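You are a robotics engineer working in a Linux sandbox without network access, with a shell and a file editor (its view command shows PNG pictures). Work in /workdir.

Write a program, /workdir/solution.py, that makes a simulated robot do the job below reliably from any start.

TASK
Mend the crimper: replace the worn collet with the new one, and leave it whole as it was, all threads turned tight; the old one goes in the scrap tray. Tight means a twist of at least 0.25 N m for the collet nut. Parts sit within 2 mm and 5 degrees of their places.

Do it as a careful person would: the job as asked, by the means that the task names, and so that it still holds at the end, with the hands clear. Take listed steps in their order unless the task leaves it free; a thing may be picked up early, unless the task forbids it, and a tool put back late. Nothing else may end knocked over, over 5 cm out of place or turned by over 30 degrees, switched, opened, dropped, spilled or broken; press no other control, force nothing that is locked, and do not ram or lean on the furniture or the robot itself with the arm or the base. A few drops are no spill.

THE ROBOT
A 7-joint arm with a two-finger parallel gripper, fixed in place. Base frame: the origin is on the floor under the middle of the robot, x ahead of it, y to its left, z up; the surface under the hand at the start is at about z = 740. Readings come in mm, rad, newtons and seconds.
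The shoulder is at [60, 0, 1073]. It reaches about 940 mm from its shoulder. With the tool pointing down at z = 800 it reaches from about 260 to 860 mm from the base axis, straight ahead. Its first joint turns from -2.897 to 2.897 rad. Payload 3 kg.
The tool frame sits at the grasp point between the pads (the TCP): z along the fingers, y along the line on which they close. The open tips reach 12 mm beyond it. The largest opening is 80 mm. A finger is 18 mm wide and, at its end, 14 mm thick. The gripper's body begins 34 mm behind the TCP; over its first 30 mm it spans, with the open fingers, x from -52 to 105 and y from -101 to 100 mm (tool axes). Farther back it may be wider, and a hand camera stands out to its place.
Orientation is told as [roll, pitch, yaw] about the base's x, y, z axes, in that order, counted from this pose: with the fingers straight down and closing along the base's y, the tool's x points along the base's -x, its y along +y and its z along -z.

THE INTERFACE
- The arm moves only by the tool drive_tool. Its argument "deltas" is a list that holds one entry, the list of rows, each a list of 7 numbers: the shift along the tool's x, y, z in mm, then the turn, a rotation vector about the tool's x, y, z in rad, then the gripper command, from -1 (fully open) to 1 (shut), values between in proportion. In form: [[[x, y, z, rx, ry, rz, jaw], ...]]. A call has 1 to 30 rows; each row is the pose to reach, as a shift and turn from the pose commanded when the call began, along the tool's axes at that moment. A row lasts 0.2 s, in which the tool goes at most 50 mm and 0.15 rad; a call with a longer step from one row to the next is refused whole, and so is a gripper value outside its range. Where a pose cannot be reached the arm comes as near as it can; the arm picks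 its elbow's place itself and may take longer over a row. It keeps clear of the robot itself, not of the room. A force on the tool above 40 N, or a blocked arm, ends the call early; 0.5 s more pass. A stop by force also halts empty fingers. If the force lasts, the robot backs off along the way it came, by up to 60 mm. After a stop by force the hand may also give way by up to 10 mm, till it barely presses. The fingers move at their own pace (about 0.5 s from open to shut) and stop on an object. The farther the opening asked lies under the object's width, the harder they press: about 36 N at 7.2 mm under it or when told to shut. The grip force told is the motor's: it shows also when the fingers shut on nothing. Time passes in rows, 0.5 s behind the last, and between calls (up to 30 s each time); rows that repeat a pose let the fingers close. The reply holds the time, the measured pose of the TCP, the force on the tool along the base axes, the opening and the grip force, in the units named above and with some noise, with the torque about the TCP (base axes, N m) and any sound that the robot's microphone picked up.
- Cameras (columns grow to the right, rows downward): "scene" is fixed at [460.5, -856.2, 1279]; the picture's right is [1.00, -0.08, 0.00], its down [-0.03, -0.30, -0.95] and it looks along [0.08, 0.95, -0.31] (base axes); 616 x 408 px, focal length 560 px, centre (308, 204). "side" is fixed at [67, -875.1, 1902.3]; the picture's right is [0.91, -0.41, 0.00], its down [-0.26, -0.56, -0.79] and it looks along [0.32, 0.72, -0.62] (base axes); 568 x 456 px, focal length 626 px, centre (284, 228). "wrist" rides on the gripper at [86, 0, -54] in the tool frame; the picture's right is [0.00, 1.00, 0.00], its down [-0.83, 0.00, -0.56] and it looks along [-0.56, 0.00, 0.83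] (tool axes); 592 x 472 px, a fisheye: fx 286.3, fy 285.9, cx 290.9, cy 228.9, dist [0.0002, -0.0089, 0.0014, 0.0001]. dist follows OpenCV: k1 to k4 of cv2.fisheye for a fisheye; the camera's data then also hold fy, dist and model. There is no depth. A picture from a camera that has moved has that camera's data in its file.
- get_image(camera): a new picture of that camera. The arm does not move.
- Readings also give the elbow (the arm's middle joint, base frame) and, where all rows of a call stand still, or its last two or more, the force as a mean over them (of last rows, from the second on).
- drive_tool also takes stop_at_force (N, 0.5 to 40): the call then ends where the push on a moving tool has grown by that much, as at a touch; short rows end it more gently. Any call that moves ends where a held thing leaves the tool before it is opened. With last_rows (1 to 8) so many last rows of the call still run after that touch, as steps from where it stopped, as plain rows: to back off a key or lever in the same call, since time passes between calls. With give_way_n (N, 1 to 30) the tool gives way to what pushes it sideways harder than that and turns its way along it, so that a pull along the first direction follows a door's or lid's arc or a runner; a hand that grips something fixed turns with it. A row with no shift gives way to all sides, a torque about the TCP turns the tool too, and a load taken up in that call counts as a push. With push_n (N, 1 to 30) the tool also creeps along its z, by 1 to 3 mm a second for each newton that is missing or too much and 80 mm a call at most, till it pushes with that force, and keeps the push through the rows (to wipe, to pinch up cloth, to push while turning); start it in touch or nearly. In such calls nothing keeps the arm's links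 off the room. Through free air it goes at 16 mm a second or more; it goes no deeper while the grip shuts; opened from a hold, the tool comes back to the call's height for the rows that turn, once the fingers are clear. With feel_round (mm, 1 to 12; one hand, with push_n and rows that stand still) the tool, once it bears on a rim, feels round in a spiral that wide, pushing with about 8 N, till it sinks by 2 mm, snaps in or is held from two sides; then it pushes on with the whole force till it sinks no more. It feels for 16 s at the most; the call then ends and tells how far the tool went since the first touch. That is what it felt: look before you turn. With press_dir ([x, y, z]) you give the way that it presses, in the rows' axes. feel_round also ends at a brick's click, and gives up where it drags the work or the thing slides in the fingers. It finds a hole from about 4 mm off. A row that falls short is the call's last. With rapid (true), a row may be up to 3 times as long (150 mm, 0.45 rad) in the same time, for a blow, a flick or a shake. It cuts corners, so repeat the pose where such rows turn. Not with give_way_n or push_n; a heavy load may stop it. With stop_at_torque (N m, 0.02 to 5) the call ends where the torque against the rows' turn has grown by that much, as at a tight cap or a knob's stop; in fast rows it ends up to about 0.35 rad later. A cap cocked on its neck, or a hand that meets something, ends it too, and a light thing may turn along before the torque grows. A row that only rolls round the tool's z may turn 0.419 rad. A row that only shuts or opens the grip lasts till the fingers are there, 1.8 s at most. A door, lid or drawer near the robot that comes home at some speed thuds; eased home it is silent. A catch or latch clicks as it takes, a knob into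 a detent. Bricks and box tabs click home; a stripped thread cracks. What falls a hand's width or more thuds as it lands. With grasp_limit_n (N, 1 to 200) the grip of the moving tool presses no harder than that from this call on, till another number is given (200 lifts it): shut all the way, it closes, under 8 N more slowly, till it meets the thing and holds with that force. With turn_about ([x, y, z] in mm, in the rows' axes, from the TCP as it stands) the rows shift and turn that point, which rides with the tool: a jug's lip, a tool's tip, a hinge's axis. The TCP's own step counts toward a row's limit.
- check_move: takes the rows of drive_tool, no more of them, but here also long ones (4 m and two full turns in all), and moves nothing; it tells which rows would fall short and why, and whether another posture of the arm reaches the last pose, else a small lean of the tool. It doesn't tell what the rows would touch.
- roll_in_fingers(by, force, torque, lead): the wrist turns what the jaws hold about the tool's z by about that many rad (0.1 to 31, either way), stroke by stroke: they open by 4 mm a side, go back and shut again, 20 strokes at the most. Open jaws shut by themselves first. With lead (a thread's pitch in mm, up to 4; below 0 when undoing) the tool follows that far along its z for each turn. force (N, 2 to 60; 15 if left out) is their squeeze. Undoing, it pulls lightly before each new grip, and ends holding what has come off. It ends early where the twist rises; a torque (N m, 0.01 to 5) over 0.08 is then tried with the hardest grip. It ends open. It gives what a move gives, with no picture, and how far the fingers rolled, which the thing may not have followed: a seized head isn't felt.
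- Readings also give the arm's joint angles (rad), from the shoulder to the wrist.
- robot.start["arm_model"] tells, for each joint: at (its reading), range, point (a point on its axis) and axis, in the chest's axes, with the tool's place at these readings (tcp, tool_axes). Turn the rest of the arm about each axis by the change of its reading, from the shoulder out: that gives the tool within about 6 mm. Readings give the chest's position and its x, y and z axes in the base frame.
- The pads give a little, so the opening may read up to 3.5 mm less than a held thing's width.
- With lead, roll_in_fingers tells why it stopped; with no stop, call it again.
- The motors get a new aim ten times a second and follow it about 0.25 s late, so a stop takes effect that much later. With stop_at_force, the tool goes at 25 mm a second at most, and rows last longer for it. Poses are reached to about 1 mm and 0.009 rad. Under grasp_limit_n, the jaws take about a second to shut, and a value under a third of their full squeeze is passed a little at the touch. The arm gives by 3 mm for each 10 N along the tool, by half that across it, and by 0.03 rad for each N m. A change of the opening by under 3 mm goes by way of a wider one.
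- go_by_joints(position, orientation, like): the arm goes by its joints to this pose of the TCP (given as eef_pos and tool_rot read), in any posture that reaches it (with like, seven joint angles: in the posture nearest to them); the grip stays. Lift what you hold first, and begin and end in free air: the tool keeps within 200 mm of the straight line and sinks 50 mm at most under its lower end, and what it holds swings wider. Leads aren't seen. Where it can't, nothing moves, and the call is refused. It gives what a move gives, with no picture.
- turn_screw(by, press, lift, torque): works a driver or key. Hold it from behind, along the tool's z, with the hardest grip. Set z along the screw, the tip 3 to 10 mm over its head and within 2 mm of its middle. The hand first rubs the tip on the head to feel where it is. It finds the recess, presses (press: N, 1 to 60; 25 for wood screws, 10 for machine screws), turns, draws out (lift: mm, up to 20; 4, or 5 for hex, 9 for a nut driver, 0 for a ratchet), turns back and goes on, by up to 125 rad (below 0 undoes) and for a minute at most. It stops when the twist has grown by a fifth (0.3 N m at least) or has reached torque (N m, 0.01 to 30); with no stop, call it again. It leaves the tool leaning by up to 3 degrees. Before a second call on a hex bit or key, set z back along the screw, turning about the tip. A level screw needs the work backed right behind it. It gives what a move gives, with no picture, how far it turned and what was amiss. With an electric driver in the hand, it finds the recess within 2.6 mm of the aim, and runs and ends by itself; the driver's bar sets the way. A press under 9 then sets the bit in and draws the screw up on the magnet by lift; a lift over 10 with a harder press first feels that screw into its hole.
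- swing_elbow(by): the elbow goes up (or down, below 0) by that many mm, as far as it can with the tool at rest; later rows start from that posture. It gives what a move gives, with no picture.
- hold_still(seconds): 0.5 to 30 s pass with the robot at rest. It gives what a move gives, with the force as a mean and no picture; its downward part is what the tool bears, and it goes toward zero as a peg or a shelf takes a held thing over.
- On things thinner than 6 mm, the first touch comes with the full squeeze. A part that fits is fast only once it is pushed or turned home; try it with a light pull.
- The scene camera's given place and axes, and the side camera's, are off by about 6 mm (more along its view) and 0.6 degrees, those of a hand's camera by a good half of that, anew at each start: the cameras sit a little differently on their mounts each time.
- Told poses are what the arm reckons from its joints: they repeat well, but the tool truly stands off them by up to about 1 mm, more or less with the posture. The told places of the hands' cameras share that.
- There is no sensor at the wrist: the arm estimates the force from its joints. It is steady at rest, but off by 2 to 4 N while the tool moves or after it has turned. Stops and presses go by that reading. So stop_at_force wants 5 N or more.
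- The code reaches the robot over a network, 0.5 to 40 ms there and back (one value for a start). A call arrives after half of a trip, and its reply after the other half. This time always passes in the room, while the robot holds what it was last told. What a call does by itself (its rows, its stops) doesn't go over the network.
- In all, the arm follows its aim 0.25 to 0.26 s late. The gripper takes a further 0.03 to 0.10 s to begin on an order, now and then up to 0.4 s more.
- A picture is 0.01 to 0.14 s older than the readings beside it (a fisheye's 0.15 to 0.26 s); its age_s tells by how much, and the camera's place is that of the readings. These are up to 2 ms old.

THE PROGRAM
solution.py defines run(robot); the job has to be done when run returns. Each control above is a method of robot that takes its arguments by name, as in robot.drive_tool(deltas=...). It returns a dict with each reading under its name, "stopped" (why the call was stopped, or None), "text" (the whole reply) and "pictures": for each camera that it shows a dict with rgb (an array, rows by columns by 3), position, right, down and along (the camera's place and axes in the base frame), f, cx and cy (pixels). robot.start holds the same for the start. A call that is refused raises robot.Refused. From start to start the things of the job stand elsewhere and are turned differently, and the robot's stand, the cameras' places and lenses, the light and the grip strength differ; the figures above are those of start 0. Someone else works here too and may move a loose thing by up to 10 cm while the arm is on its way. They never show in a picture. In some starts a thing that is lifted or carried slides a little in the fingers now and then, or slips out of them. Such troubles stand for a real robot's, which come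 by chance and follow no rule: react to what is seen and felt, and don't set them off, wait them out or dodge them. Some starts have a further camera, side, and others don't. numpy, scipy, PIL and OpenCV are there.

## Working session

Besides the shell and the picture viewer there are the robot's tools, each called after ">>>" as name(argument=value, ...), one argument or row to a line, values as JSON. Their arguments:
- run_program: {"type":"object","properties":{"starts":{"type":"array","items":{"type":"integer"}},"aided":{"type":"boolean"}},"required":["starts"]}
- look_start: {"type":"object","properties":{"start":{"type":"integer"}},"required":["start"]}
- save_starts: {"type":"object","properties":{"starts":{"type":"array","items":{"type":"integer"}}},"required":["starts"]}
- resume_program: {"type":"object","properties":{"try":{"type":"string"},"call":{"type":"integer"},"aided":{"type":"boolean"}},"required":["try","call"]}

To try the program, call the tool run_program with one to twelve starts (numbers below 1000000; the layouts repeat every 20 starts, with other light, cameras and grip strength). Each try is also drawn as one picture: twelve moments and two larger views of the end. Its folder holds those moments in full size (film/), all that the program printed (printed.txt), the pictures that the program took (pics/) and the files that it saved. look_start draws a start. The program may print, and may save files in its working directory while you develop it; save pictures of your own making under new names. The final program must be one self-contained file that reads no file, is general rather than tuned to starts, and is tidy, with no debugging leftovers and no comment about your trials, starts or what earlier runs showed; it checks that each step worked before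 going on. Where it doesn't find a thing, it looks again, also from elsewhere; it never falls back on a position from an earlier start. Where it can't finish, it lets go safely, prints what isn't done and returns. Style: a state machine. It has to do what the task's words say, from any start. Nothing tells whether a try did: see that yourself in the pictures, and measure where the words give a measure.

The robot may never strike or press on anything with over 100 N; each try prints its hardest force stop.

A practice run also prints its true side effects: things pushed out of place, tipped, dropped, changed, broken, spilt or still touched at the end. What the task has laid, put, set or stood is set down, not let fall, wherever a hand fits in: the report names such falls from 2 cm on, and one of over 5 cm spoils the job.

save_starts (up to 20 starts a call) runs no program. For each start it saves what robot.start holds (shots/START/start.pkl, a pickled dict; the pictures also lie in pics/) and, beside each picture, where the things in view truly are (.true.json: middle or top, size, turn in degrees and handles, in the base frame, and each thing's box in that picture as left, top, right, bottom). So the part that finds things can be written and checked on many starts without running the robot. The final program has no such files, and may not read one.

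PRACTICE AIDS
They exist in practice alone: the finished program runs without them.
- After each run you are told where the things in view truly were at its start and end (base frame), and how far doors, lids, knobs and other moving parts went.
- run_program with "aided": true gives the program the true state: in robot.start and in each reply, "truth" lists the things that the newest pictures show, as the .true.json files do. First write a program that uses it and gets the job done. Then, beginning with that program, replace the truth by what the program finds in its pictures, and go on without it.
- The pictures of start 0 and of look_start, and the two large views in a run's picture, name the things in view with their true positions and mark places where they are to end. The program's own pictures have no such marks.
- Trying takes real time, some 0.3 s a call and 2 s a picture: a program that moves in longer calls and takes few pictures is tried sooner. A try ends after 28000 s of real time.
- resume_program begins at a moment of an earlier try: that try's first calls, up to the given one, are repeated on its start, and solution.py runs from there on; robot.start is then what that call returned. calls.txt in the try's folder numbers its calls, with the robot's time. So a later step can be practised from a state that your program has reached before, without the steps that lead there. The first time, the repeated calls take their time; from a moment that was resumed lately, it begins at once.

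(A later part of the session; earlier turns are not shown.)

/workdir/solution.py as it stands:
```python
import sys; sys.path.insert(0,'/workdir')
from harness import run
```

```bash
            raise Setback("the views of the crimper don't agree")
        for shape in bench.parts:
            bench.parts[shape] = Body.standing(shape, bench.spindle, bench.table + shape.seat)

    def lookouts(self, first):
        """Pairs of views from above, at this place first and then all round the crimper."""
        for xy in (first[:2], *(self.bench.spindle + LOOKOUTS)):
            views = []
            for yaw in (-.6, .6):
                self.hover(np.array([*xy, self.bench.table + 170]), yaw, width=FULL_OPENING)
                views.append(self.look())
            yield views

    def search_tray(self):
        bench = self.bench
        if not any(bench.find_tray(views) for views in self.lookouts(bench.tray[0] if bench.tray else bench.spindle)):
            raise Setback("the scrap tray wasn't found")

    def search(self, shape, at_hand=None):
        """Find a part in whatever pose; at_hand are views to try before new ones are taken."""
        bench = self.bench
        last = bench.parts.pop(shape, None)
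        lookouts = self.lookouts(last.centre if last else self.arm.position)
        for views in itertools.chain([at_hand] if at_hand else [], lookouts):
            others = bench.bodies()
            guesses = best_shifts(bench.guesses(shape, views), views, others, level_shifts(12, 2), 8)
            guesses += best_shifts(bench.spindle_guesses(shape), views, others, level_shifts(2, 1), 1)
            found = [fitted(guess, views, others, (5, 5, 2, .1, .1, .2)) for guess in guesses]
            found = sorted(((agreement(body, views, others), body) for body in found), key=lambda pair: -pair[0])
            tried = []
            for score, body in found:
                if score > .6 * GOOD_MATCH and all(np.linalg.norm(body.centre - place) > 15 for place in tried):
                    tried.append(body.centre)
                    if views is at_hand and score > 1.5 * GOOD_MATCH and bench.on_table(body):
                        bench.parts[shape] = Body.standing(shape, body.centre, bench.table)
                    else:
                        self.inspect(body)
                    if shape in bench.parts:
                        return
        raise Setback(f"the {shape.name} wasn't found")

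    def inspect(self, guess):
        """Look closely from two sides; if the part is there, note it with its pose."""
        bench, shape = self.bench, guess.shape
        low, high = yaw_limits(guess.centre)
        if abs(guess.axis[2]) > .7:
            yaws = (-.9, .9)
        else:
            first = (np.arctan2(guess.axis[1], guess.axis[0]) - low + .3) % np.pi + low - .3
            yaws = np.clip([first, first + np.pi], low, high)
        views = []
        for yaw in yaws:
            self.hover(guess.centre + (shape.radius + LOOK_HEIGHT) * UP, yaw, width=FULL_OPENING)
            views.append(self.look())
        others = bench.bodies()
        guesses = [pose for level in bench.supports(guess.centre[:2]) for pose in resting_poses(shape, guess.centre, level)]
        guesses = [guess, *best_shifts([guess, *guesses], views, others, level_shifts(12, 1), 5)]
        found = [fitted(pose, views, others, (4, 4, 4, .2, .2, .2), reaches=(6, 4, 3, 2, 2)) for pose in guesses]
        body = max(found, key=lambda body: agreement(body, views, others))
        if agreement(body, views, others) > GOOD_MATCH:
            bench.parts[shape] = body

    def locate(self, shape):
        """Make sure where a part is, from right above the pose in which the hand would take it."""
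        bench = self.bench
        for _ in range(3):
            if shape in bench.parts:
                guess = bench.parts[shape]
                position, yaw, tilt = self.plan_grasp(guess)
                self.hover(position + LOOK_HEIGHT * UP, yaw, tilt, width=self.grasp_width(shape))
                views, others = [self.look()], bench.bodies(shape)
                if bench.on_spindle(guess):
                    guess, = best_shifts([guess], views, others, grid([-1, 0, 1], [-1, 0, 1], range(-4, 5)), 1)
                    body = fitted(guess, views, others, (1, 1, 2, .01, .01, .01))
                else:
                    guess, = best_shifts([guess], views, others, level_shifts(8, 1), 1)
                    body = fitted(guess, views, others, (3, 3, .2, .005, .005, .1))
                if agreement(body, views, others) > GOOD_MATCH:
                    bench.parts[shape] = body
                    return body
            self.search(shape)
        raise Setback(f"the {shape.name} doesn't stay put")

    def holds_scrap(self, body):
        """Whether the worn collet lies in the tray, as the tray stands now."""
        bench = self.bench
        if bench.on_spindle(body):
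            return False
        if not bench.find_tray([self.look()]):
            self.search_tray()
        return bench.in_tray(body.centre) and body.corners()[:, 2].min() < bench.table + TRAY_FLOOR + 4

    def tray_is_at(self, view, place):
        if not self.bench.find_tray([view]):
            self.search_tray()
        return np.linalg.norm((self.bench.tray[0] - place)[:2]) < 6

    def is_free(self, view, place):
        """Whether the view shows bare table at this place; if not, the place is struck off the map."""
        bench, radius = self.bench, self.arm.held.shape.radius + 14
        points = level_shifts(radius, 2)
        points = points[np.linalg.norm(points, axis=1) < radius] + place
        points = points[view.shows(points, [self.arm.load])]
        tint = view.read(view.tint, points) - self.camera.cast
        foreign = (view.read(view.steepness, points) > .5) | (abs(tint[:, :2]).max(1) > .3)
        if foreign.sum() > .02 * len(points):
            bench.bare[bench.footprint(circle(radius, 0, 16) + place) > 0] = False
            return False
        return True

    def check_hold(self, view):
        """Measure how the part sits in the fingers; it may have slid or swung between the pads."""
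        expected, frame = self.arm.load, view.axes
        swung = [expected.moved(turn(frame[:, 1] * angle), view.position - turn(frame[:, 1] * angle) @ view.position)
                 for angle in np.arange(-.6, .61, .1)]
        shifts = grid(range(-6, 7), [0], range(-6, 13)) @ frame.T
        steady = fitted(expected, [view], [], (.3, .3, .3, .003, .005, .003), frame, (3, 2, 2))
        slid = [fitted(guess, [view], [], (3, .3, 3, .003, .1, .003), frame, (6, 4, 3, 2, 2))
                for guess in [expected, *best_shifts(swung, [view], [], shifts, 3)]]
        body = max([steady, *slid], key=lambda body: agreement(body, [view], []) + .05 * (body is steady))
        if agreement(body, [view], []) > .6 * GOOD_MATCH:
            self.arm.take_load(body)

    # ------------------------------------------------------------ planning

    @staticmethod
    def grasp_width(shape):
        return min(2 * shape.radius + 18, FULL_OPENING)

    def best_pose(self, options, shape):
        """Of the (cost, position, yaw, tilt), the cheapest that is in reach and leaves the hand room."""
        heights, width, ranked = self.bench.heights(shape), self.grasp_width(shape), []
        for cost, position, yaw, tilt in options:
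            low, high = yaw_limits(position)
            if low <= yaw <= high:
                room = self.bench.clearance(heights, hand_points(position, tool_axes(yaw, tilt), width))
                ranked.append((cost + 6 * max(6 - room, 0), position, yaw, tilt))
        for _, *pose in sorted(ranked, key=lambda option: option[0])[:30]:
            if abs(pose[1]) < 1 and abs(pose[2]) < .1 or self.arm.reaches(*pose):
                return pose
        raise Setback(f"no pose of the hand suits the {shape.name}")

    def plan_grasp(self, body):
        """A pose that takes the part across its axis; a fallen one so that it can be turned upright."""
        shape = body.shape
        if self.bench.on_spindle(body):
            return body.foot + shape.hold * UP, 0., 0.
        standing = body.lean < .1
        if abs(body.axis[2]) > .995:
            yaws = np.arange(-1.6, 3.3, .2)
        else:
            yaws = np.arctan2(body.axis[1], body.axis[0]) + np.pi * np.arange(-1, 3)
        hold = shape.hold if standing or shape is RING else min(shape.hold, shape.drums[0][2] - 4)
        corners, options = body.corners(), []
        for yaw, tilt in itertools.product(yaws, (0, -.15, .15, -.3, .3) if standing else TILTS):
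            axes = tool_axes(yaw, tilt)
            axis = body.axis @ axes
            position = body.centre + body.axis * np.copysign(hold - shape.height / 2, -axis[2])
            tips = position[2] - TIP_REACH * np.cos(tilt) - 9 * abs(np.sin(tilt))
            back = max(0, ((position - corners) @ axes[:, 2]).max() - PALM_DEPTH + 4,
                       (corners[:, 2].min() + 1.5 - tips) / np.cos(tilt))
            upright_at = np.arctan2(axis[0], -axis[2])
            lean_left = max(upright_at - TILTS[-1], -.45 - upright_at, 0)
            if back < 8:
                cost = 30 * abs(tilt) if standing or shape is WORN else 30 * lean_left
                options.append((cost + 2 * abs(yaw), position - back * axes[:, 2], yaw, tilt))
        return self.best_pose(options, shape)

    def upright_tilt(self):
        """The tilt of the hand at which the held part stands upright."""
        axis = self.arm.held.axis
        return np.arctan2(axis[0], -axis[2])

    def plan_set_down(self, places):
        """A pose that stands the held part at one of the places, or else lays it there on its side."""
        held, upright, options = self.arm.held, self.upright_tilt(), []
        tilts = [upright, 0.] if abs(upright) < .2 else TILTS
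        for yaw, tilt in itertools.product(np.arange(-1.6, 3.3, .4), tilts):
            body = held.moved(tool_axes(yaw, tilt), 0)
            if body.lean < held.shape.settles:
                cost = 40 * body.lean
            elif abs(body.lean - np.pi / 2) < .2:
                cost = 60 + 40 * abs(body.lean - np.pi / 2)
            else:
                continue
            offset = np.array([*body.centre[:2], body.corners()[:, 2].min()])
            options += [(cost + place_cost + 2 * abs(yaw), place - offset, yaw, tilt) for place_cost, place in places]
        return self.best_pose(options, held.shape)

    # ------------------------------------------------------------ moving

    def hover(self, position, yaw, tilt=0., width=None):
        """Go over all that is in the way to this pose, or as low over it as is safe."""
        arm, bench = self.arm, self.bench
        if width and not arm.held:
            arm.width = width
        heights = np.maximum(bench.heights(), 50)
        start, end = np.array([*arm.position[:2], 0, arm.yaw, arm.tilt]), np.array([*position[:2], 0, yaw, tilt])
        lowest = []
        for pose in np.linspace(start, end, int(np.linalg.norm((end - start) * [1, 1, 1, 100, 100]) / 8) + 2):
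            axes = tool_axes(*pose[3:])
            points = hand_points(pose[:3], axes, max(arm.width, arm.opening))
            if arm.held:
                points = np.vstack([points, arm.held.moved(axes, pose[:3]).corners()])
            lowest.append(14 - bench.clearance(heights, points))
        level, height = max(lowest), max(position[2], lowest[-1])
        if np.allclose([*arm.position, arm.yaw, arm.tilt], [*position[:2], height, yaw, tilt], atol=.05):
            return
        if level > arm.position[2] + 2:
            arm.rise(level - arm.position[2])
        arm.move([*position[:2], max(level, height)], yaw, tilt)
        if level > height + 2:
            arm.rise(height - level)

    def reach_down(self, position, yaw, tilt=0.):
        """From above a part, bring the open fingers round it."""
        arm = self.arm
        self.hover(position + LOOK_HEIGHT * UP, yaw, tilt)
        arm.move([*position[:2], position[2] + min(40, arm.position[2] - position[2])], yaw, tilt)
        if arm.touch_down(position[2], TOUCH_FORCE + 2) and arm.position[2] > position[2] + 3:
            raise Setback("the fingers met something on their way down")

    def grip(self, shape):
        self.arm.close()
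        if abs(self.arm.opening + 1 - 2 * shape.radius) > 3.5:
            raise Setback(f"the fingers didn't close on the {shape.name}")

    def take(self, body):
        """From now on the gripped part rides with the hand, centred between the pads."""
        arm = self.arm
        arm.take_load(body)
        across = arm.held.axes.T @ [0, 1, 0]
        arm.held.axes = arm.held.axes @ turn(np.cross(UP, across) * -across[2])
        arm.held.centre[1] = 0
        del self.bench.parts[body.shape]

    def pick(self, body):
        self.arm.width = self.grasp_width(body.shape)
        self.reach_down(*self.plan_grasp(body))
        self.grip(body.shape)
        self.take(body)

    def draw_off(self):
        """Lift the held part straight up, gently, till it is clear of what it sat on."""
        arm, bench = self.arm, self.bench
        over_spindle = np.linalg.norm(arm.load.centre[:2] - bench.spindle) < 20
        rise = bench.stack_top() + 4 - arm.load.corners()[:, 2].min() if over_spindle else 10
        if rise > 0:
            arm.rise(rise, step=6)

    def let_go(self):
        """Open and draw back; the part is expected to settle where it is."""
        body, bench = self.arm.load, self.bench
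        lowest = body.corners()[:, 2].min()
        support = body.foot[2] if bench.on_spindle(body) else min(
            [*bench.supports(body.centre[:2]), bench.table], key=lambda level: abs(level - lowest))
        if body.lean < body.shape.settles:
            settled = Body.standing(body.shape, body.foot, support)
        else:
            heading = np.arctan2(body.axis[1], body.axis[0])
            settled = Body(body.shape, np.array([*body.centre[:2], support + body.shape.radius]),
                           turn(UP * heading) @ turn([0, np.pi / 2, 0]))
        bench.parts[body.shape] = settled
        self.arm.open(self.grasp_width(body.shape))
        self.arm.rise(LOOK_HEIGHT, step=15)

    def set_down(self, places, is_ready):
        """Set the held part down at one of the places, once a look from above shows it to be ready."""
        arm = self.arm
        for _ in range(5):
            position, yaw, tilt = self.plan_set_down(places())
            self.hover(position + LOOK_HEIGHT * UP, yaw, tilt)
            before = arm.held
            view = self.look()
            self.check_hold(view)
            body = arm.held.moved(tool_axes(yaw, tilt), position)
            place = np.array([*body.centre[:2], self.bench.table])
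            steady = np.linalg.norm(arm.held.corners() - before.corners(), axis=1).max() < 2.5
            if is_ready(view, place) and steady:
                break
        else:
            raise Setback("no place was found to set the part down")
        arm.rise(position[2] + 14 - arm.position[2], step=20)
        if not arm.touch_down(position[2] - 12) or arm.position[2] > position[2] + 6:
            raise Setback("the part didn't touch down where the table should be")
        self.let_go()

    def park(self):
        shape = self.arm.held.shape
        self.set_down(lambda: self.bench.free_places(shape), self.is_free)

    def stand_up(self, shape):
        """See that a part stands upright on the table; a fallen one is turned in up to two goes."""
        for _ in range(4):
            body = self.locate(shape)
            if self.bench.on_table(body):
                return body
            self.pick(body)
            self.draw_off()
            self.park()
        raise Setback(f"the {shape.name} doesn't stand")

    def insert(self, home, force):
        """Lower the held part onto the spindle till its foot is at this height; feel round if it catches."""
        arm, bench = self.arm, self.bench
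        mouth = bench.stack_top()

        def pose(xy, height):
            tilt = self.upright_tilt()
            if abs(tilt) > .35:
                raise Setback(f"the {arm.held.shape.name} hangs askew in the fingers")
            return np.array([*xy, height]) - tool_axes(0, tilt) @ arm.held.foot, 0., tilt

        self.hover(*pose(bench.spindle, mouth + 14))
        for offset in np.vstack([np.zeros((2, 3)), circle(.8, 0, 6), circle(1.6, 0, 8)])[:, :2]:
            if not offset.any():
                view = self.look()
                self.check_hold(view)
                others = [*bench.parts.values(), arm.load]
                spindle = fitted(bench.crimper, [view], others, (.5, .5, .3, 1e-4, 1e-4, 1e-4), reaches=(3, 2, 2)).centre[:2]
            arm.move(*pose(spindle + offset, arm.load.foot[2]), step=10)
            arm.move(*pose(spindle + offset, mouth + 3), step=10)
            miss = np.array([*(spindle + offset - arm.load.foot[:2]), 0])
            arm.move(arm.position + miss)
            arm.touch_down(arm.position[2] + home - 4 - force / 3 - arm.load.foot[2], force)
            if arm.load.foot[2] < home + 1.5:
                return
            arm.rise(mouth + 5 - arm.load.foot[2], step=6)
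        raise Setback(f"the {arm.held.shape.name} doesn't go home")

    # ------------------------------------------------------------ the thread

    def stroke_yaws(self):
        first = yaw_limits(self.bench.spindle)[0] + .3
        return first, first + STROKE

    def nut_is_loose(self):
        """A light pull: a nut that is off its thread comes along."""
        arm = self.arm
        before = arm.measured_position[2]
        arm.rise(3.2, step=1.2)
        if arm.measured_position[2] > before + 1.8:
            return True
        arm.rise(-3.2)
        return False

    def unscrew(self, nut):
        arm = self.arm
        first, last = self.stroke_yaws()
        lead = PITCH * STROKE / (2 * np.pi)
        position = np.array([*self.bench.spindle, nut.foot[2] + NUT.hold])
        thread_end = self.bench.table + NUT.seat + THREAD_LENGTH + NUT.hold
        self.reach_down(position, 0)
        for _ in range(16):
            arm.move(position, step=10)
            arm.move(yaw=first, swing=.35)
            self.grip(NUT)
            position = position + lead * UP
            arm.move(position, last, swing=.3)
            if position[2] > thread_end - 2 * lead and self.nut_is_loose():
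                self.take(Body.standing(NUT, arm.measured_position, arm.measured_position[2] - NUT.hold))
                return
            arm.open(self.grasp_width(NUT))
        raise Setback("the collet nut doesn't come off")

    def screw_on(self, nut):
        """Start the thread under a light push, run the nut down and tighten it."""
        arm = self.arm
        first, last = self.stroke_yaws()
        lead = PITCH * STROKE / (2 * np.pi)
        position = np.array([*self.bench.spindle, nut.foot[2] + NUT.hold])
        seated = self.bench.table + NUT.seat + NUT.hold
        self.reach_down(position, 0)
        caught = False
        for _ in range(12):
            arm.move(position, step=10)
            arm.move(yaw=last, swing=.35)
            self.grip(NUT)
            push = 0 if caught else 1.5 * UP
            arm.move(position - push, step=1)
            arm.move(position - push - lead * UP, first, swing=.13 + .17 * caught)
            caught = caught or not self.nut_is_loose()
            position = position - lead * UP * caught
            arm.move(position, step=1)
            arm.open(self.grasp_width(NUT))
            if caught and position[2] < seated + 2.5 * lead:
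                break
        else:
            raise Setback("the collet nut doesn't catch its thread")
        self.tighten(position)
        self.bench.parts[NUT] = Body.standing(NUT, self.bench.spindle, seated - NUT.hold)

    def tighten(self, position):
        """Turn the nut till the twist asked for is reached twice over with next to no turning between."""
        arm = self.arm
        for _ in range(6):
            arm.move(position, sum(self.stroke_yaws()) / 2, 0.)
            arm.reading = reply = self.robot.roll_in_fingers(by=10, torque=TIGHTENING_TORQUE, lead=PITCH)
            arm.take_measured_pose()
            position = np.array([*position[:2], arm.position[2]])
            if "rose to the torque" in reply["text"] and reply["fingers rolled"] < .5:
                arm.rise(LOOK_HEIGHT, step=15)
                return
        raise Setback("the collet nut doesn't come tight")


def run(robot):
    Job(robot).run()
E
cat > harness.py <<'E'
"""dev only: runs core with logging of pictures and of estimates against the truth"""
import sys,pickle,time,traceback; sys.path.insert(0,'/workdir')
import numpy as np, cv2, core as S
np.set_printoptions(precision=2,suppress=True,linewidth=200)
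class Spy:
    def __init__(s,r): s.r=r; s.start=r.start; s.Refused=r.Refused; s.truth={}; s.n=0; s.last=r.start
    def __getattr__(s,k):
        def f(**kw):
            r=getattr(s.r,k)(**kw)
            if 'eef_pos' in r: s.last=r
            if k=='get_image':
                s.truth={t['name']:t for t in r.get('truth') or []}; s.n+=1; pic=dict(r['pictures']['wrist']); rgb=pic.pop('rgb')
                fr=sys._getframe(2); tag=fr.f_code.co_name; j=s.job
                cv2.imwrite(f'x_{s.n:03d}_{tag}.png',rgb[:,:,::-1])
                pk=lambda b:b and (b.shape.name,b.centre,b.axes)
                pickle.dump(dict(pic=pic,truth=r.get('truth'),last={k:v for k,v in s.last.items() if k not in('pictures','truth')},cam=(j.camera.place,j.camera.axes,j.camera.cast),held=pk(j.arm.held),
                    bench=j.bench and dict(bodies=[pk(b) for b in j.bench.bodies()],tray=j.bench.tray,origin=j.bench.origin,bare=np.packbits(j.bench.bare),pale=np.packbits(j.bench.pale))),open(f'x_{s.n:03d}_{tag}.pkl','wb'))
            elif k=='roll_in_fingers': print('    roll',r.get('fingers rolled'),r['stopped'],r['eef_pos'],r['tool_rot'],r.get('heard') or '')
            elif r.get('heard') or (r['stopped'] and 'as was asked' not in r['stopped']): print('    !',r.get('heard') or '',(r['stopped'] or '')[:90],r['eef_pos'],'o',r['opening'],'t',r['time_s'])
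            return r
        return f
def tr(spy,b):
    t=spy.truth.get(b.shape.name); return '' if not t else 'err %s true tilt %s'%(b.centre-t['centre'],t['tilt'])
def make(robot):
    spy=Spy(robot); job=spy.job=S.Job(spy)
    def wrap(name,post):
        f=getattr(job,name)
        def g(*a,**k):
            r=f(*a,**k); post(r,*a); return r
        setattr(job,name,g)
    look=job.look
    def sc(b): return '%.2f'%S.agreement(b,[job.lastview],job.bench.bodies(b.shape))
    init=S.View.__init__
    def vi(v,*a): init(v,*a); job.lastview=v
    S.View.__init__=vi
    wrap('locate',lambda b,s:print('  #%d locate'%spy.n,s.name,b.centre,'lean %.2f'%b.lean,sc(b),tr(spy,b)))
    wrap('calibrate',lambda r,v:print('  calibrated',job.bench.crimper.foot,job.camera.place-job.camera.told_place,np.array([S.agreement(job.bench.parts[S.GUARD],[x],[]) for x in v])))
    wrap('search',lambda r,s,*a:print('  #%d search'%spy.n,s.name,job.bench.parts[s].centre,job.bench.parts[s].axis,tr(spy,job.bench.parts[s])))
    wrap('inspect',lambda r,g:print('  #%d inspect'%spy.n,g.centre,g.axis,g.shape in job.bench.parts and sc(job.bench.parts[g.shape])))
    wrap('take',lambda r,b:print('    take',job.arm.held.centre,job.arm.held.axis,'o',job.arm.opening,'yaw %.2f tilt %.2f'%(job.arm.yaw,job.arm.tilt)))
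    wrap('check_hold',lambda r,v:print('  #%d hold'%spy.n,job.arm.held.centre,'%.3f'%job.upright_tilt(),'%.2f'%S.agreement(job.arm.load,[v],[]),tr(spy,job.arm.load)))
    td=job.arm.touch_down
    def touch(h,*a):
        r=td(h,*a)
        if job.arm.held: print('    touch',r,'foot',job.arm.load.foot,'lean %.2f'%job.arm.load.lean,'yaw %.2f tilt %.2f'%(job.arm.yaw,job.arm.tilt),'t',job.arm.reading['time_s'])
        elif r: print('    TOUCH empty',job.arm.position,h)
        return r
    job.arm.touch_down=touch
    return job,spy
def run(robot):
    job,spy=make(robot); t=time.process_time()
    try: job.run()
    except Exception: print(traceback.format_exc())
    print('cpu %.0f'%(time.process_time()-t))
E
cat > mk.sh <<'E'
#!/bin/bash
# mk.sh [module]: build core.py; solution.py runs the dev module, or is the program itself without one
cd /workdir; cat p1_vision.py p2_bench.py p3_job.py > core.py; python3 -c "import core" || exit 1
if [ -n "$1" ]; then printf "import sys; sys.path.insert(0,'/workdir')\nfrom $1 import run\n" > solution.py; else cp core.py solution.py; fi
E
chmod +x mk.sh; ./mk.sh harness; wc -l core.py
```

```text
1303 core.py
```

>>> run_program(
  starts=[1],
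  aided=true,
)

```text
start 1: the program ran to its end; ended at 263 s after 220 calls; force stops 0; side effects: ch guard is still touched; picture: runs/017_start1/film.png
truly, at the start (base frame, mm): new collet middle [549.0, 162.0, 759.0], turned -130.0 degrees; collet nut middle [510.0, 270.0, 824.0], turned -90.0 degrees; finger guard middle [510.0, 270.0, 819.0], turned -90.0 degrees; worn collet middle [510.0, 270.0, 820.0], turned -90.0 degrees; scrap top [580.0, 425.0, 744.0], turned -90.0 degrees
truly, at the end (base frame, mm): new collet middle [549.0, 162.0, 759.0], turned -130.0 degrees; collet nut middle [510.0, 270.0, 824.0], turned -90.0 degrees; finger guard middle [465.0, 122.0, 833.0], turned -90.0 degrees; worn collet middle [510.0, 270.0, 820.0], turned -90.0 degrees; scrap top [580.0, 425.0, 744.0], turned -90.0 degrees; red plug middle [509.0, -18.0, 746.0], turned -90.0 degrees; red air hose middle [393.0, -60.0, 743.0]; red plug middle [509.0, -102.0, 746.0], turned -90.0 degrees; green plug middle [509.0, -158.0, 746.0], turned -90.0 degrees; scrap tray middle [580.0, 425.0, 755.0], turned -90.0 degrees; leaflet middle [806.0, 194.0, 873.0], turned -90.0 degrees; green air hose middle [393.0, -200.0, 743.0]; green plug middle [509.0, -242.0, 746.0], turned -90.0 degrees
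-0.07 -0.11] true tilt 0
  #23 hold [ 0.54  0.1  12.38] -0.009 0.88 err [-0.13 -0.07 -0.69] true tilt 0
  #24 hold [ 0.53  0.13 12.43] -0.009 0.80 err [-0.44  0.33  0.27] true tilt 0
  #25 hold [ 0.45  0.17 12.46] -0.009 0.87 err [-0.72 -0.31 -0.26] true tilt 0
  #26 hold [ 0.59  0.13 12.42] -0.010 0.84 err [-0.5   0.35 -0.52] true tilt 0
Setback (free the hand): no place was found to set the part down
  #27 hold [ 0.48  0.19 12.44] -0.009 0.86 err [ 0.01  0.01 -0.84] true tilt 0
  #28 hold [ 0.46  0.15 12.46] -0.009 0.87 err [-0.28  0.08 -0.56] true tilt 0
  #29 hold [ 0.5   0.13 12.46] -0.009 0.79 err [-0.56 -0.3   0.03] true tilt 0
  #30 hold [ 0.52  0.15 12.43] -0.010 0.87 err [-0.69 -0.13  0.16] true tilt 0
  #31 hold [ 0.48  0.2  12.46] -0.010 0.86 err [ 0.15 -0.04 -0.17] true tilt 1
Setback (free the hand): no place was found to set the part down
  #32 hold [ 0.53  0.13 12.44] -0.010 0.86 err [-0.12  0.1  -0.55] true tilt 0
  #33 hold [ 0.52  0.15 12.46] -0.010 0.86 err [ 0.09 -0.37 -0.56] true tilt 0
  #34 hold [ 0.54  0.13 12.46] -0.010 0.79 err [-0.53 -0.3  -0.27] true tilt 0
  #35 hold [ 0.56  0.12 12.44] -0.011 0.86 err [ 0.16 -0.1   0.05] true tilt 0
  #36 hold [ 0.52  0.17 12.46] -0.010 0.85 err [-0.21 -0.16 -0.17] true tilt 0
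Setback (free the hand): no place was found to set the part down
  #37 hold [ 0.55  0.14 12.46] -0.010 0.79 err [-0.63 -0.09 -0.56] true tilt 0
  #38 hold [ 0.53  0.13 12.44] -0.011 0.86 err [-0.42 -0.19  0.15] true tilt 0
  #39 hold [ 0.52  0.17 12.45] -0.011 0.85 err [ 0.09  0.05 -0.55] true tilt 0
  #40 hold [ 0.57  0.14 12.44] -0.011 0.80 err [-0.15 -0.08  0.16] true tilt 0
  #41 hold [ 0.56  0.13 12.41] -0.011 0.86 err [-0.05  0.2   0.08] true tilt 0
Setback (free the hand): no place was found to set the part down
Not done: take off the finger guard; take off the collet nut; take off the thrust ring; put the worn collet in the scrap tray; fit the new collet; fit the thrust ring; screw the collet nut on and tighten it; fit the finger guard; check the finished job
  #42 hold [ 0.56  0.17 12.42] -0.011 0.85 err [-0.23 -0.23 -0.73] true tilt 0
  #43 hold [ 0.62  0.14 12.42] -0.012 0.80 err [-0.1   0.15  0.07] true tilt 0
  #44 hold [ 0.63  0.12 12.36] -0.012 0.86 err [-0.31 -0.38 -0.26] true tilt 0
  #45 hold [ 0.65  0.16 12.37] -0.012 0.85 err [-0.03  0.08  0.12] true tilt 0
  #46 hold [ 0.72  0.16 12.39] -0.013 0.83 err [-0.65 -0.16 -0.7 ] true tilt 0
Setback (give up): no place was found to set the part down
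cpu 19
```

```bash
cd /workdir && ls && cat mk.sh && wc -l p1_vision.py p2_bench.py p3_job.py harness.py && cat p1_vision.py
```

```text
__pycache__
aided.py
core.py
crop.py
dev
exp1.py
exp2.py
exp3.py
exp4.py
harness.py
lib.py
mk.sh
mont.py
p1_vision.py
p2_bench.py
p3_job.py
pics
runs
shots
solution.py
start0
tile.py
zt.py
#!/bin/bash
# mk.sh [module]: build core.py; solution.py runs the dev module, or is the program itself without one
cd /workdir; cat p1_vision.py p2_bench.py p3_job.py > core.py; python3 -c "import core" || exit 1
if [ -n "$1" ]; then printf "import sys; sys.path.insert(0,'/workdir')\nfrom $1 import run\n" > solution.py; else cp core.py solution.py; fi
  379 p1_vision.py
  300 p2_bench.py
  624 p3_job.py
   54 harness.py
 1357 total
"""Replace a crimper's worn collet with the new one.

From the spindle up the crimper carries a collet, a thrust ring, a collet nut and a
finger guard. All are turned parts, so each is found by fitting the outline of a few
stacked drums to the edges in the wrist camera's pictures. Lengths are in mm, angles
in rad, forces in N.
"""
import enum
import itertools
from dataclasses import dataclass, replace

import cv2
import numpy as np
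from scipy.spatial.transform import Rotation

UP = np.array([0., 0., 1.])
TOOL_DOWN = np.diag([-1., 1., -1.])
NOMINAL_TABLE = 740.
WORK_RADIUS = 400.

TIP_REACH = 12.        # finger tips beyond the TCP
PALM_DEPTH = 34.       # gripper body behind the TCP
FULL_OPENING = 80.
GRIP_FORCE = 34.
TOUCH_FORCE = 7.
SNAP_FORCE = 18.

PITCH = 1.5
THREAD_LENGTH = 5.3
STROKE = 2.6
TIGHTENING_TORQUE = 0.4


# ---------------------------------------------------------------- shapes

@dataclass(frozen=True)
class Shape:
    """A turned part. Heights run along its axis, from its foot."""
    name: str
    drums: tuple          # (radius, from, to) of the solid cylinders
    rims: tuple           # (radius, height) of the circles that show as edges
    colour: str = "grey"
    seat: float = 0.      # height of its foot over the table when it is fitted
    hold: float = 0.      # height at which the TCP takes it
    settles: float = 0.   # let go with less lean than this, it drops onto its foot

    @property
    def radius(self):
        return max(drum[0] for drum in self.drums)

    @property
    def height(self):
        return max(drum[2] for drum in self.drums)


CRIMPER = Shape("crimper", ((54.7, 46, 49.7), (25, 49.7, 60), (15.8, 69, 74.5)),
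                ((54.7, 49.7), (25, 49.7), (25, 60), (15.8, 74.5), (10.5, 74.5)))
GUARD = Shape("finger guard", ((29.3, 0, 55.6), (27.5, 55.6, 58)),
              ((29.3, 0), (29.3, 55.6), (27.5, 58), (8.7, 58), (26, 0)),
              "yellow", seat=50, hold=42, settles=.55)
NUT = Shape("collet nut", ((21.5, 0, 31), (20.4, 31, 33)),
            ((21.5, 0), (21.5, 31), (20.4, 33), (8, 33), (16.5, 0)),
            "grey", seat=68, hold=21, settles=.6)
RING = Shape("thrust ring", ((15, 0, 12),), ((15, .5), (15, 11.5), (8.1, 12), (8.1, 0)),
             "blue", seat=85, hold=14, settles=.8)
NEW = Shape("new collet", ((9.9, 0, 24), (6.9, 24, 38)),
            ((9.9, .6), (9.9, 24), (6.9, 36.7), (4.1, 38), (4.1, 0)),
            "yellow", seat=61, hold=28, settles=.4)
WORN = replace(NEW, name="worn collet", colour="brown")

PLATE_TOP, PLATE_REACH, DECK_TOP = 10., 95., 50.
TRAY_SIZE, TRAY_FLOOR, TRAY_RIM = np.array([110., 90.]), 4., 30.

# Tests on redness and yellowness (against the table's) and on brightness, all logarithmic.
COLOURS = {
    "yellow": lambda red, yellow, light: (yellow > .5) & (red > -.05) & (red < .5 * yellow),
    "blue": lambda red, yellow, light: (yellow < -.4) & (red < -.15),
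    "brown": lambda red, yellow, light: (red > .25) & (red > .5 * yellow) & (yellow > .2) & (light < 3.4),
    "red": lambda red, yellow, light: (red > .6) & (red > yellow),
    "grey": lambda red, yellow, light: (abs(red) < .22) & (abs(yellow) < .38),
}


def unit(vectors):
    return vectors / (np.linalg.norm(vectors, axis=-1, keepdims=True) + 1e-12)


def turn(rotation_vector):
    return cv2.Rodrigues(np.array(rotation_vector, float))[0]


def tool_axes(yaw, tilt=0.):
    """The tool pointing down, turned by yaw, its camera side raised by tilt."""
    return turn(UP * yaw) @ TOOL_DOWN @ turn([0, tilt, 0])


def circle(radius, height, count, start=0.):
    angles = start + np.linspace(0, 2 * np.pi, count, endpoint=False)
    return np.c_[radius * np.cos(angles), radius * np.sin(angles), np.full(count, float(height))]


def grid(*ranges):
    return np.array(list(itertools.product(*ranges)), float)


def disc(radius):
    return cv2.getStructuringElement(cv2.MORPH_ELLIPSE, (2 * radius + 1, 2 * radius + 1))


@dataclass
class Body:
    """A shape at a pose. The last column of axes runs from its foot to its top."""
    shape: Shape
    centre: np.ndarray
    axes: np.ndarray

    @classmethod
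    def standing(cls, shape, xy, foot_height):
        return cls(shape, np.array([*xy[:2], foot_height + shape.height / 2]), np.eye(3))

    @property
    def axis(self):
        return self.axes[:, 2]

    @property
    def foot(self):
        return self.centre - self.axis * self.shape.height / 2

    @property
    def lean(self):
        return np.arccos(np.clip(self.axis[2], -1, 1))

    def moved(self, rotation, shift):
        return Body(self.shape, rotation @ self.centre + shift, rotation @ self.axes)

    def to_world(self, points):
        return points @ self.axes.T + self.foot

    def corners(self):
        """Points on the end circles of its drums; their hull holds the body."""
        return self.to_world(np.vstack([circle(radius, height, 24) for radius, *ends in self.shape.drums
                                        for height in ends]))

    def inner_points(self):
        radius, low, high = self.shape.drums[0]
        return self.to_world(np.vstack([circle(.75 * radius, low + (high - low) * part, 10, part)
                                        for part in (.2, .5, .8)]))

    def hides(self, points, eye):
        """Which of the points have this body between them and the eye."""
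        start, ray = (points - self.foot) @ self.axes, (eye - points) @ self.axes
        across = (ray[:, :2] ** 2).sum(1) + 1e-9
        nearest = -(start[:, :2] * ray[:, :2]).sum(1) / across
        gap = (start[:, :2] ** 2).sum(1) / across - nearest ** 2
        hidden = np.zeros(len(points), bool)
        for radius, low, high in self.shape.drums:
            half = np.sqrt(np.maximum((radius - .3) ** 2 / across - gap, 0))
            ends = (np.array([[low + .3], [high - .3]]) - start[:, 2]) / (ray[:, 2] + 1e-9)
            hidden |= (np.maximum(np.maximum(nearest - half, ends.min(0)), 0)
                       < np.minimum(nearest + half, ends.max(0)))
        return hidden

    def outline(self, eye):
        """Points and tangents, in the body's own frame, of the edges that show from the eye."""
        local_eye = (eye - self.foot) @ self.axes
        distance, bearing = np.hypot(*local_eye[:2]), np.arctan2(local_eye[1], local_eye[0])
        points, tangents = [], []
        for radius, height in self.shape.rims:
            count = int(16 + 2.5 * radius)
            points.append(circle(radius, height, count))
            tangents.append(circle(1, 0, count, np.pi / 2))
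        for radius, low, high in self.shape.drums:
            heights = np.arange(low + 2, high - 1, 2.)
            for side in (-1, 1) if distance > radius else ():
                base = circle(radius, 0, 1, bearing + side * np.arccos(radius / distance))
                points.append(base + np.outer(heights, UP))
                tangents.append(np.tile(UP, (len(heights), 1)))
        points, tangents = np.vstack(points), np.vstack(tangents)
        shown = ~self.hides(self.to_world(points), eye)
        return points[shown], tangents[shown]


def resting_poses(shape, xy, support):
    """The ways a part can lie on a level surface: on its foot, on its top, on its side."""
    upright = Body.standing(shape, xy, support)
    poses = [upright, Body(shape, upright.centre, turn([np.pi, 0, 0]))]
    for heading in np.linspace(0, 2 * np.pi, 24, endpoint=False):
        poses.append(Body(shape, np.array([*xy[:2], support + shape.radius]),
                          turn(UP * heading) @ turn([0, np.pi / 2, 0])))
    return poses


# ---------------------------------------------------------------- pictures

class Camera:
    """The wrist camera: its lens, its place on the hand and its colour cast."""

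    def __init__(self, picture, position, axes):
        self.focus = np.array([picture["f"], picture["fy"]])
        self.middle = np.array([picture["cx"], picture["cy"]])
        self.distortion = np.array([*picture["dist"][::-1], 1.])
        self.told_place = (np.array(picture["position"]) - position) @ axes
        self.told_axes = np.array([picture[key] for key in ("right", "down", "along")]) @ axes
        self.cast = np.zeros(3, np.float32)
        self.correct(np.zeros(6))

    def correct(self, error):
        self.place = self.told_place + error[:3]
        self.axes = turn(error[3:]) @ self.told_axes


class View:
    """A wrist picture with the pose of the hand that took it."""

    def __init__(self, camera, rgb, position, axes, opening):
        self.camera, self.position, self.axes, self.opening = camera, position, axes, opening
        rgb = rgb.astype(np.float32)
        self.size = np.array(rgb.shape[1::-1])
        self.image = cv2.GaussianBlur(np.sqrt(rgb + 6), (0, 0), .7)
        red, green, blue = cv2.split(np.log(cv2.GaussianBlur(rgb, (0, 0), 1.2) + 8))
        self.tint = cv2.merge([red - green, (red + green) / 2 - blue, (red + green + blue) / 3])
        soft = cv2.GaussianBlur(self.image, (0, 0), .7)
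        dx, dy = cv2.Sobel(soft, -1, 1, 0) / 8, cv2.Sobel(soft, -1, 0, 1) / 8
        xx, yy, xy = (dx * dx).sum(2), (dy * dy).sum(2), (dx * dy).sum(2)
        self.steepness = np.sqrt(xx + yy)
        # Edge directions as doubled angles, so that the sign of the contrast drops out.
        self.edges = cv2.merge([xx - yy, 2 * xy]) / (xx + yy + .15 ** 2)[..., None]
        self.soft_edges = cv2.GaussianBlur(self.edges, (0, 0), 1.5)

    @property
    def eye(self):
        return self.position + self.axes @ self.camera.place

    def project(self, points):
        ray = (points - self.eye) @ (self.axes @ self.camera.axes.T)
        off_axis = np.hypot(ray[..., 0], ray[..., 1]) + 1e-9
        angle = np.arctan2(off_axis, ray[..., 2])
        bent = angle * np.polyval(self.camera.distortion, angle ** 2)
        return ray[..., :2] * (bent / off_axis)[..., None] * self.camera.focus + self.camera.middle

    def read(self, image, points):
        """The image's values where the points appear."""
        column, row = np.clip(np.rint(self.project(points)), 0, self.size - 1).astype(int).T
        return image[row, column]

    def shows(self, points, bodies=()):
        """Which points are in the picture, behind neither the hand nor one of the bodies."""
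        pixels = self.project(points)
        shown = ((pixels > 6) & (pixels < self.size - 7)).all(1)
        shown &= np.linalg.norm(pixels - self.size / 2, axis=1) < self.size[0] / 2
        start = (points - self.position) @ self.axes
        ray = self.camera.place - start
        start[:, 1], ray[:, 1] = abs(start[:, 1]), ray[:, 1] * np.sign(start[:, 1])
        pad = self.opening / 2
        for box in (((-52, -110, -120), (24, 110, -PALM_DEPTH)),
                    ((-10, pad + .5, -10), (10, pad + 16, 13)),
                    ((-13, pad + 5, -36), (13, pad + 29, -7))):
            crossing = (np.array(box)[:, None] - start) / (ray + 1e-9)
            shown &= np.maximum(crossing.min(0).max(1), 0) >= crossing.max(0).min(1)
        for body in bodies:
            shown &= ~body.hides(points, self.eye)
        return shown

    def coloured(self, colour):
        return COLOURS[colour](*cv2.split(self.tint - self.camera.cast))

    def bare_table(self):
        """The largest smooth patch that has the table's colour."""
        plain = (self.steepness < .17) & (abs(self.tint - self.camera.cast)[..., :2].max(2) < .13)
        plain = cv2.morphologyEx(plain.astype(np.uint8), cv2.MORPH_OPEN, disc(3))
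        _, labels, stats, _ = cv2.connectedComponentsWithStats(plain, connectivity=4)
        return labels == 1 + np.argmax([*stats[1:, cv2.CC_STAT_AREA], 0])

    def outline(self, body, others):
        """The body's visible edge points (own frame), their pixels and their normals."""
        local, tangents = body.outline(self.eye)
        points = body.to_world(local)
        shown = self.shows(points, [other for other in others if other is not body])
        pixels = self.project(points[shown])
        along = unit(self.project(points[shown] + .1 * tangents[shown] @ body.axes.T) - pixels)
        return local[shown], pixels, along[:, ::-1] * [1, -1]

    def snap(self, pixels, normals, reach):
        """Move each pixel along its normal onto an edge; also tell how clear that edge is."""
        steps = np.arange(-reach - 1, reach + 1.01, .5)
        line = pixels[:, None] + normals[:, None] * steps[:, None]
        beside = 1.2 * normals[:, None, ::-1] * [1, -1]
        profile = sum(cv2.remap(self.image, (line + side * beside).astype(np.float32), None, cv2.INTER_CUBIC)
                      for side in (-1, 0, 1)) / 3
        slope = np.linalg.norm(profile[:, 2:] - profile[:, :-2], axis=2)
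        before, here, after, steps = slope[:, :-2], slope[:, 1:-1], slope[:, 2:], steps[2:-2]
        merit = np.sqrt(here) * ((here > before) & (here >= after)) * np.exp(-.85 * (steps / reach) ** 2)
        best = np.arange(len(pixels)), merit.argmax(1)
        bend = np.minimum(before[best] - 2 * here[best] + after[best], -1e-6)
        shift = steps[best[1]] + np.clip(.25 * (before[best] - after[best]) / bend, -.5, .5)
        clearness = np.clip((here[best] - .1) / .5, 0, 1) * (merit[best] > 0)
        return pixels + normals * shift[:, None], clearness


# ---------------------------------------------------------------- fitting

def fit(views, bodies, others, adjust, spread, reaches=(4, 3, 2, 2)):
    """Pull the bodies' outlines onto the edges of the views.

    adjust(x) puts the model into state x; spread tells how far each entry of x may be from zero.
    """
    x, prior = np.zeros(len(spread)), np.array(spread, float) ** -2.
    for reach in reaches:
        matches = []
        for view, body in itertools.product(views, bodies):
            local, pixels, normals = view.outline(body, [*bodies, *others])
            if len(local):
                matches.append((view, body, local, normals, *view.snap(pixels, normals, reach)))
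        if not matches:
            return
        clearness = np.concatenate([match[-1] for match in matches])

        def misses(state):
            adjust(state)
            return np.concatenate([((view.project(body.to_world(local)) - edge) * normals).sum(1)
                                   for view, body, local, normals, edge, _ in matches])

        miss = misses(x)
        slopes = np.array([(misses(x + 1e-4 * step) - miss) / 1e-4 for step in np.eye(len(x))]).T
        for _ in range(3):
            weights = .5 * clearness / (1 + (4 * miss / reach) ** 2)
            x = x - np.linalg.solve(slopes.T @ (slopes * weights[:, None]) + np.diag(prior),
                                    slopes.T @ (weights * miss) + prior * x)
            miss = misses(x)


def fitted(guess, views, others, spread, frame=np.eye(3), reaches=(4, 3, 2, 2)):
    """The guess, shifted along and turned about the frame's axes till it fits the views."""
    body = replace(guess)

    def adjust(x):
        body.centre = guess.centre + frame @ x[:3]
        body.axes = turn(frame @ x[3:]) @ guess.axes

    fit(views, [body], others, adjust, spread, reaches)
    return body


def agreement(body, views, others, shifts=None):
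    """How well edges and colour bear the body out, up to 1; with shifts, roughly, for each shift."""
    rough = shifts is not None
    shifts = shifts if rough else np.zeros((1, 3))
    edge_sum, edge_count, colour_sum, colour_count = np.zeros(len(shifts)), 0, np.zeros(len(shifts)), 0
    for view in views:
        _, pixels, normals = view.outline(body, others)
        inner = body.inner_points()
        inner = inner[view.shows(inner, [other for other in others if other is not body])]
        if not len(pixels) or not len(inner):
            continue
        offsets = (view.project(body.centre + shifts) - view.project(body.centre))[:, None]
        found = cv2.remap(view.soft_edges if rough else view.edges,
                          (pixels + offsets).astype(np.float32), None, cv2.INTER_LINEAR)
        edge_sum += found[..., 0] @ (normals[:, 0] ** 2 - normals[:, 1] ** 2) + found[..., 1] @ (2 * normals.prod(1))
        edge_count += len(pixels)
        tint = cv2.remap(view.tint, (view.project(inner) + offsets).astype(np.float32), None, cv2.INTER_NEAREST)
        colour_sum += COLOURS[body.shape.colour](*np.moveaxis(tint - view.camera.cast, 2, 0)).sum(1)
        colour_count += len(inner)
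    enough = (20 + 2 * body.shape.radius) * len(views)
    score = edge_sum / max(edge_count, enough) * np.minimum(colour_sum / max(colour_count, 1) / .6, 1)
    return score if rough else score[0]


def best_shifts(guesses, views, others, shifts, keep):
    """The few guesses that agree best with the views, each moved by its best shift."""
    ranked = []
    for guess in guesses:
        scores = agreement(guess, views, others, shifts)
        ranked.append((scores.max(), replace(guess, centre=guess.centre + shifts[scores.argmax()])))
    return [body for _, body in sorted(ranked, key=lambda pair: -pair[0])[:keep]]


def level_shifts(reach, step):
    steps = np.arange(-reach, reach + .01, step)
    return grid(steps, steps, [0])
```

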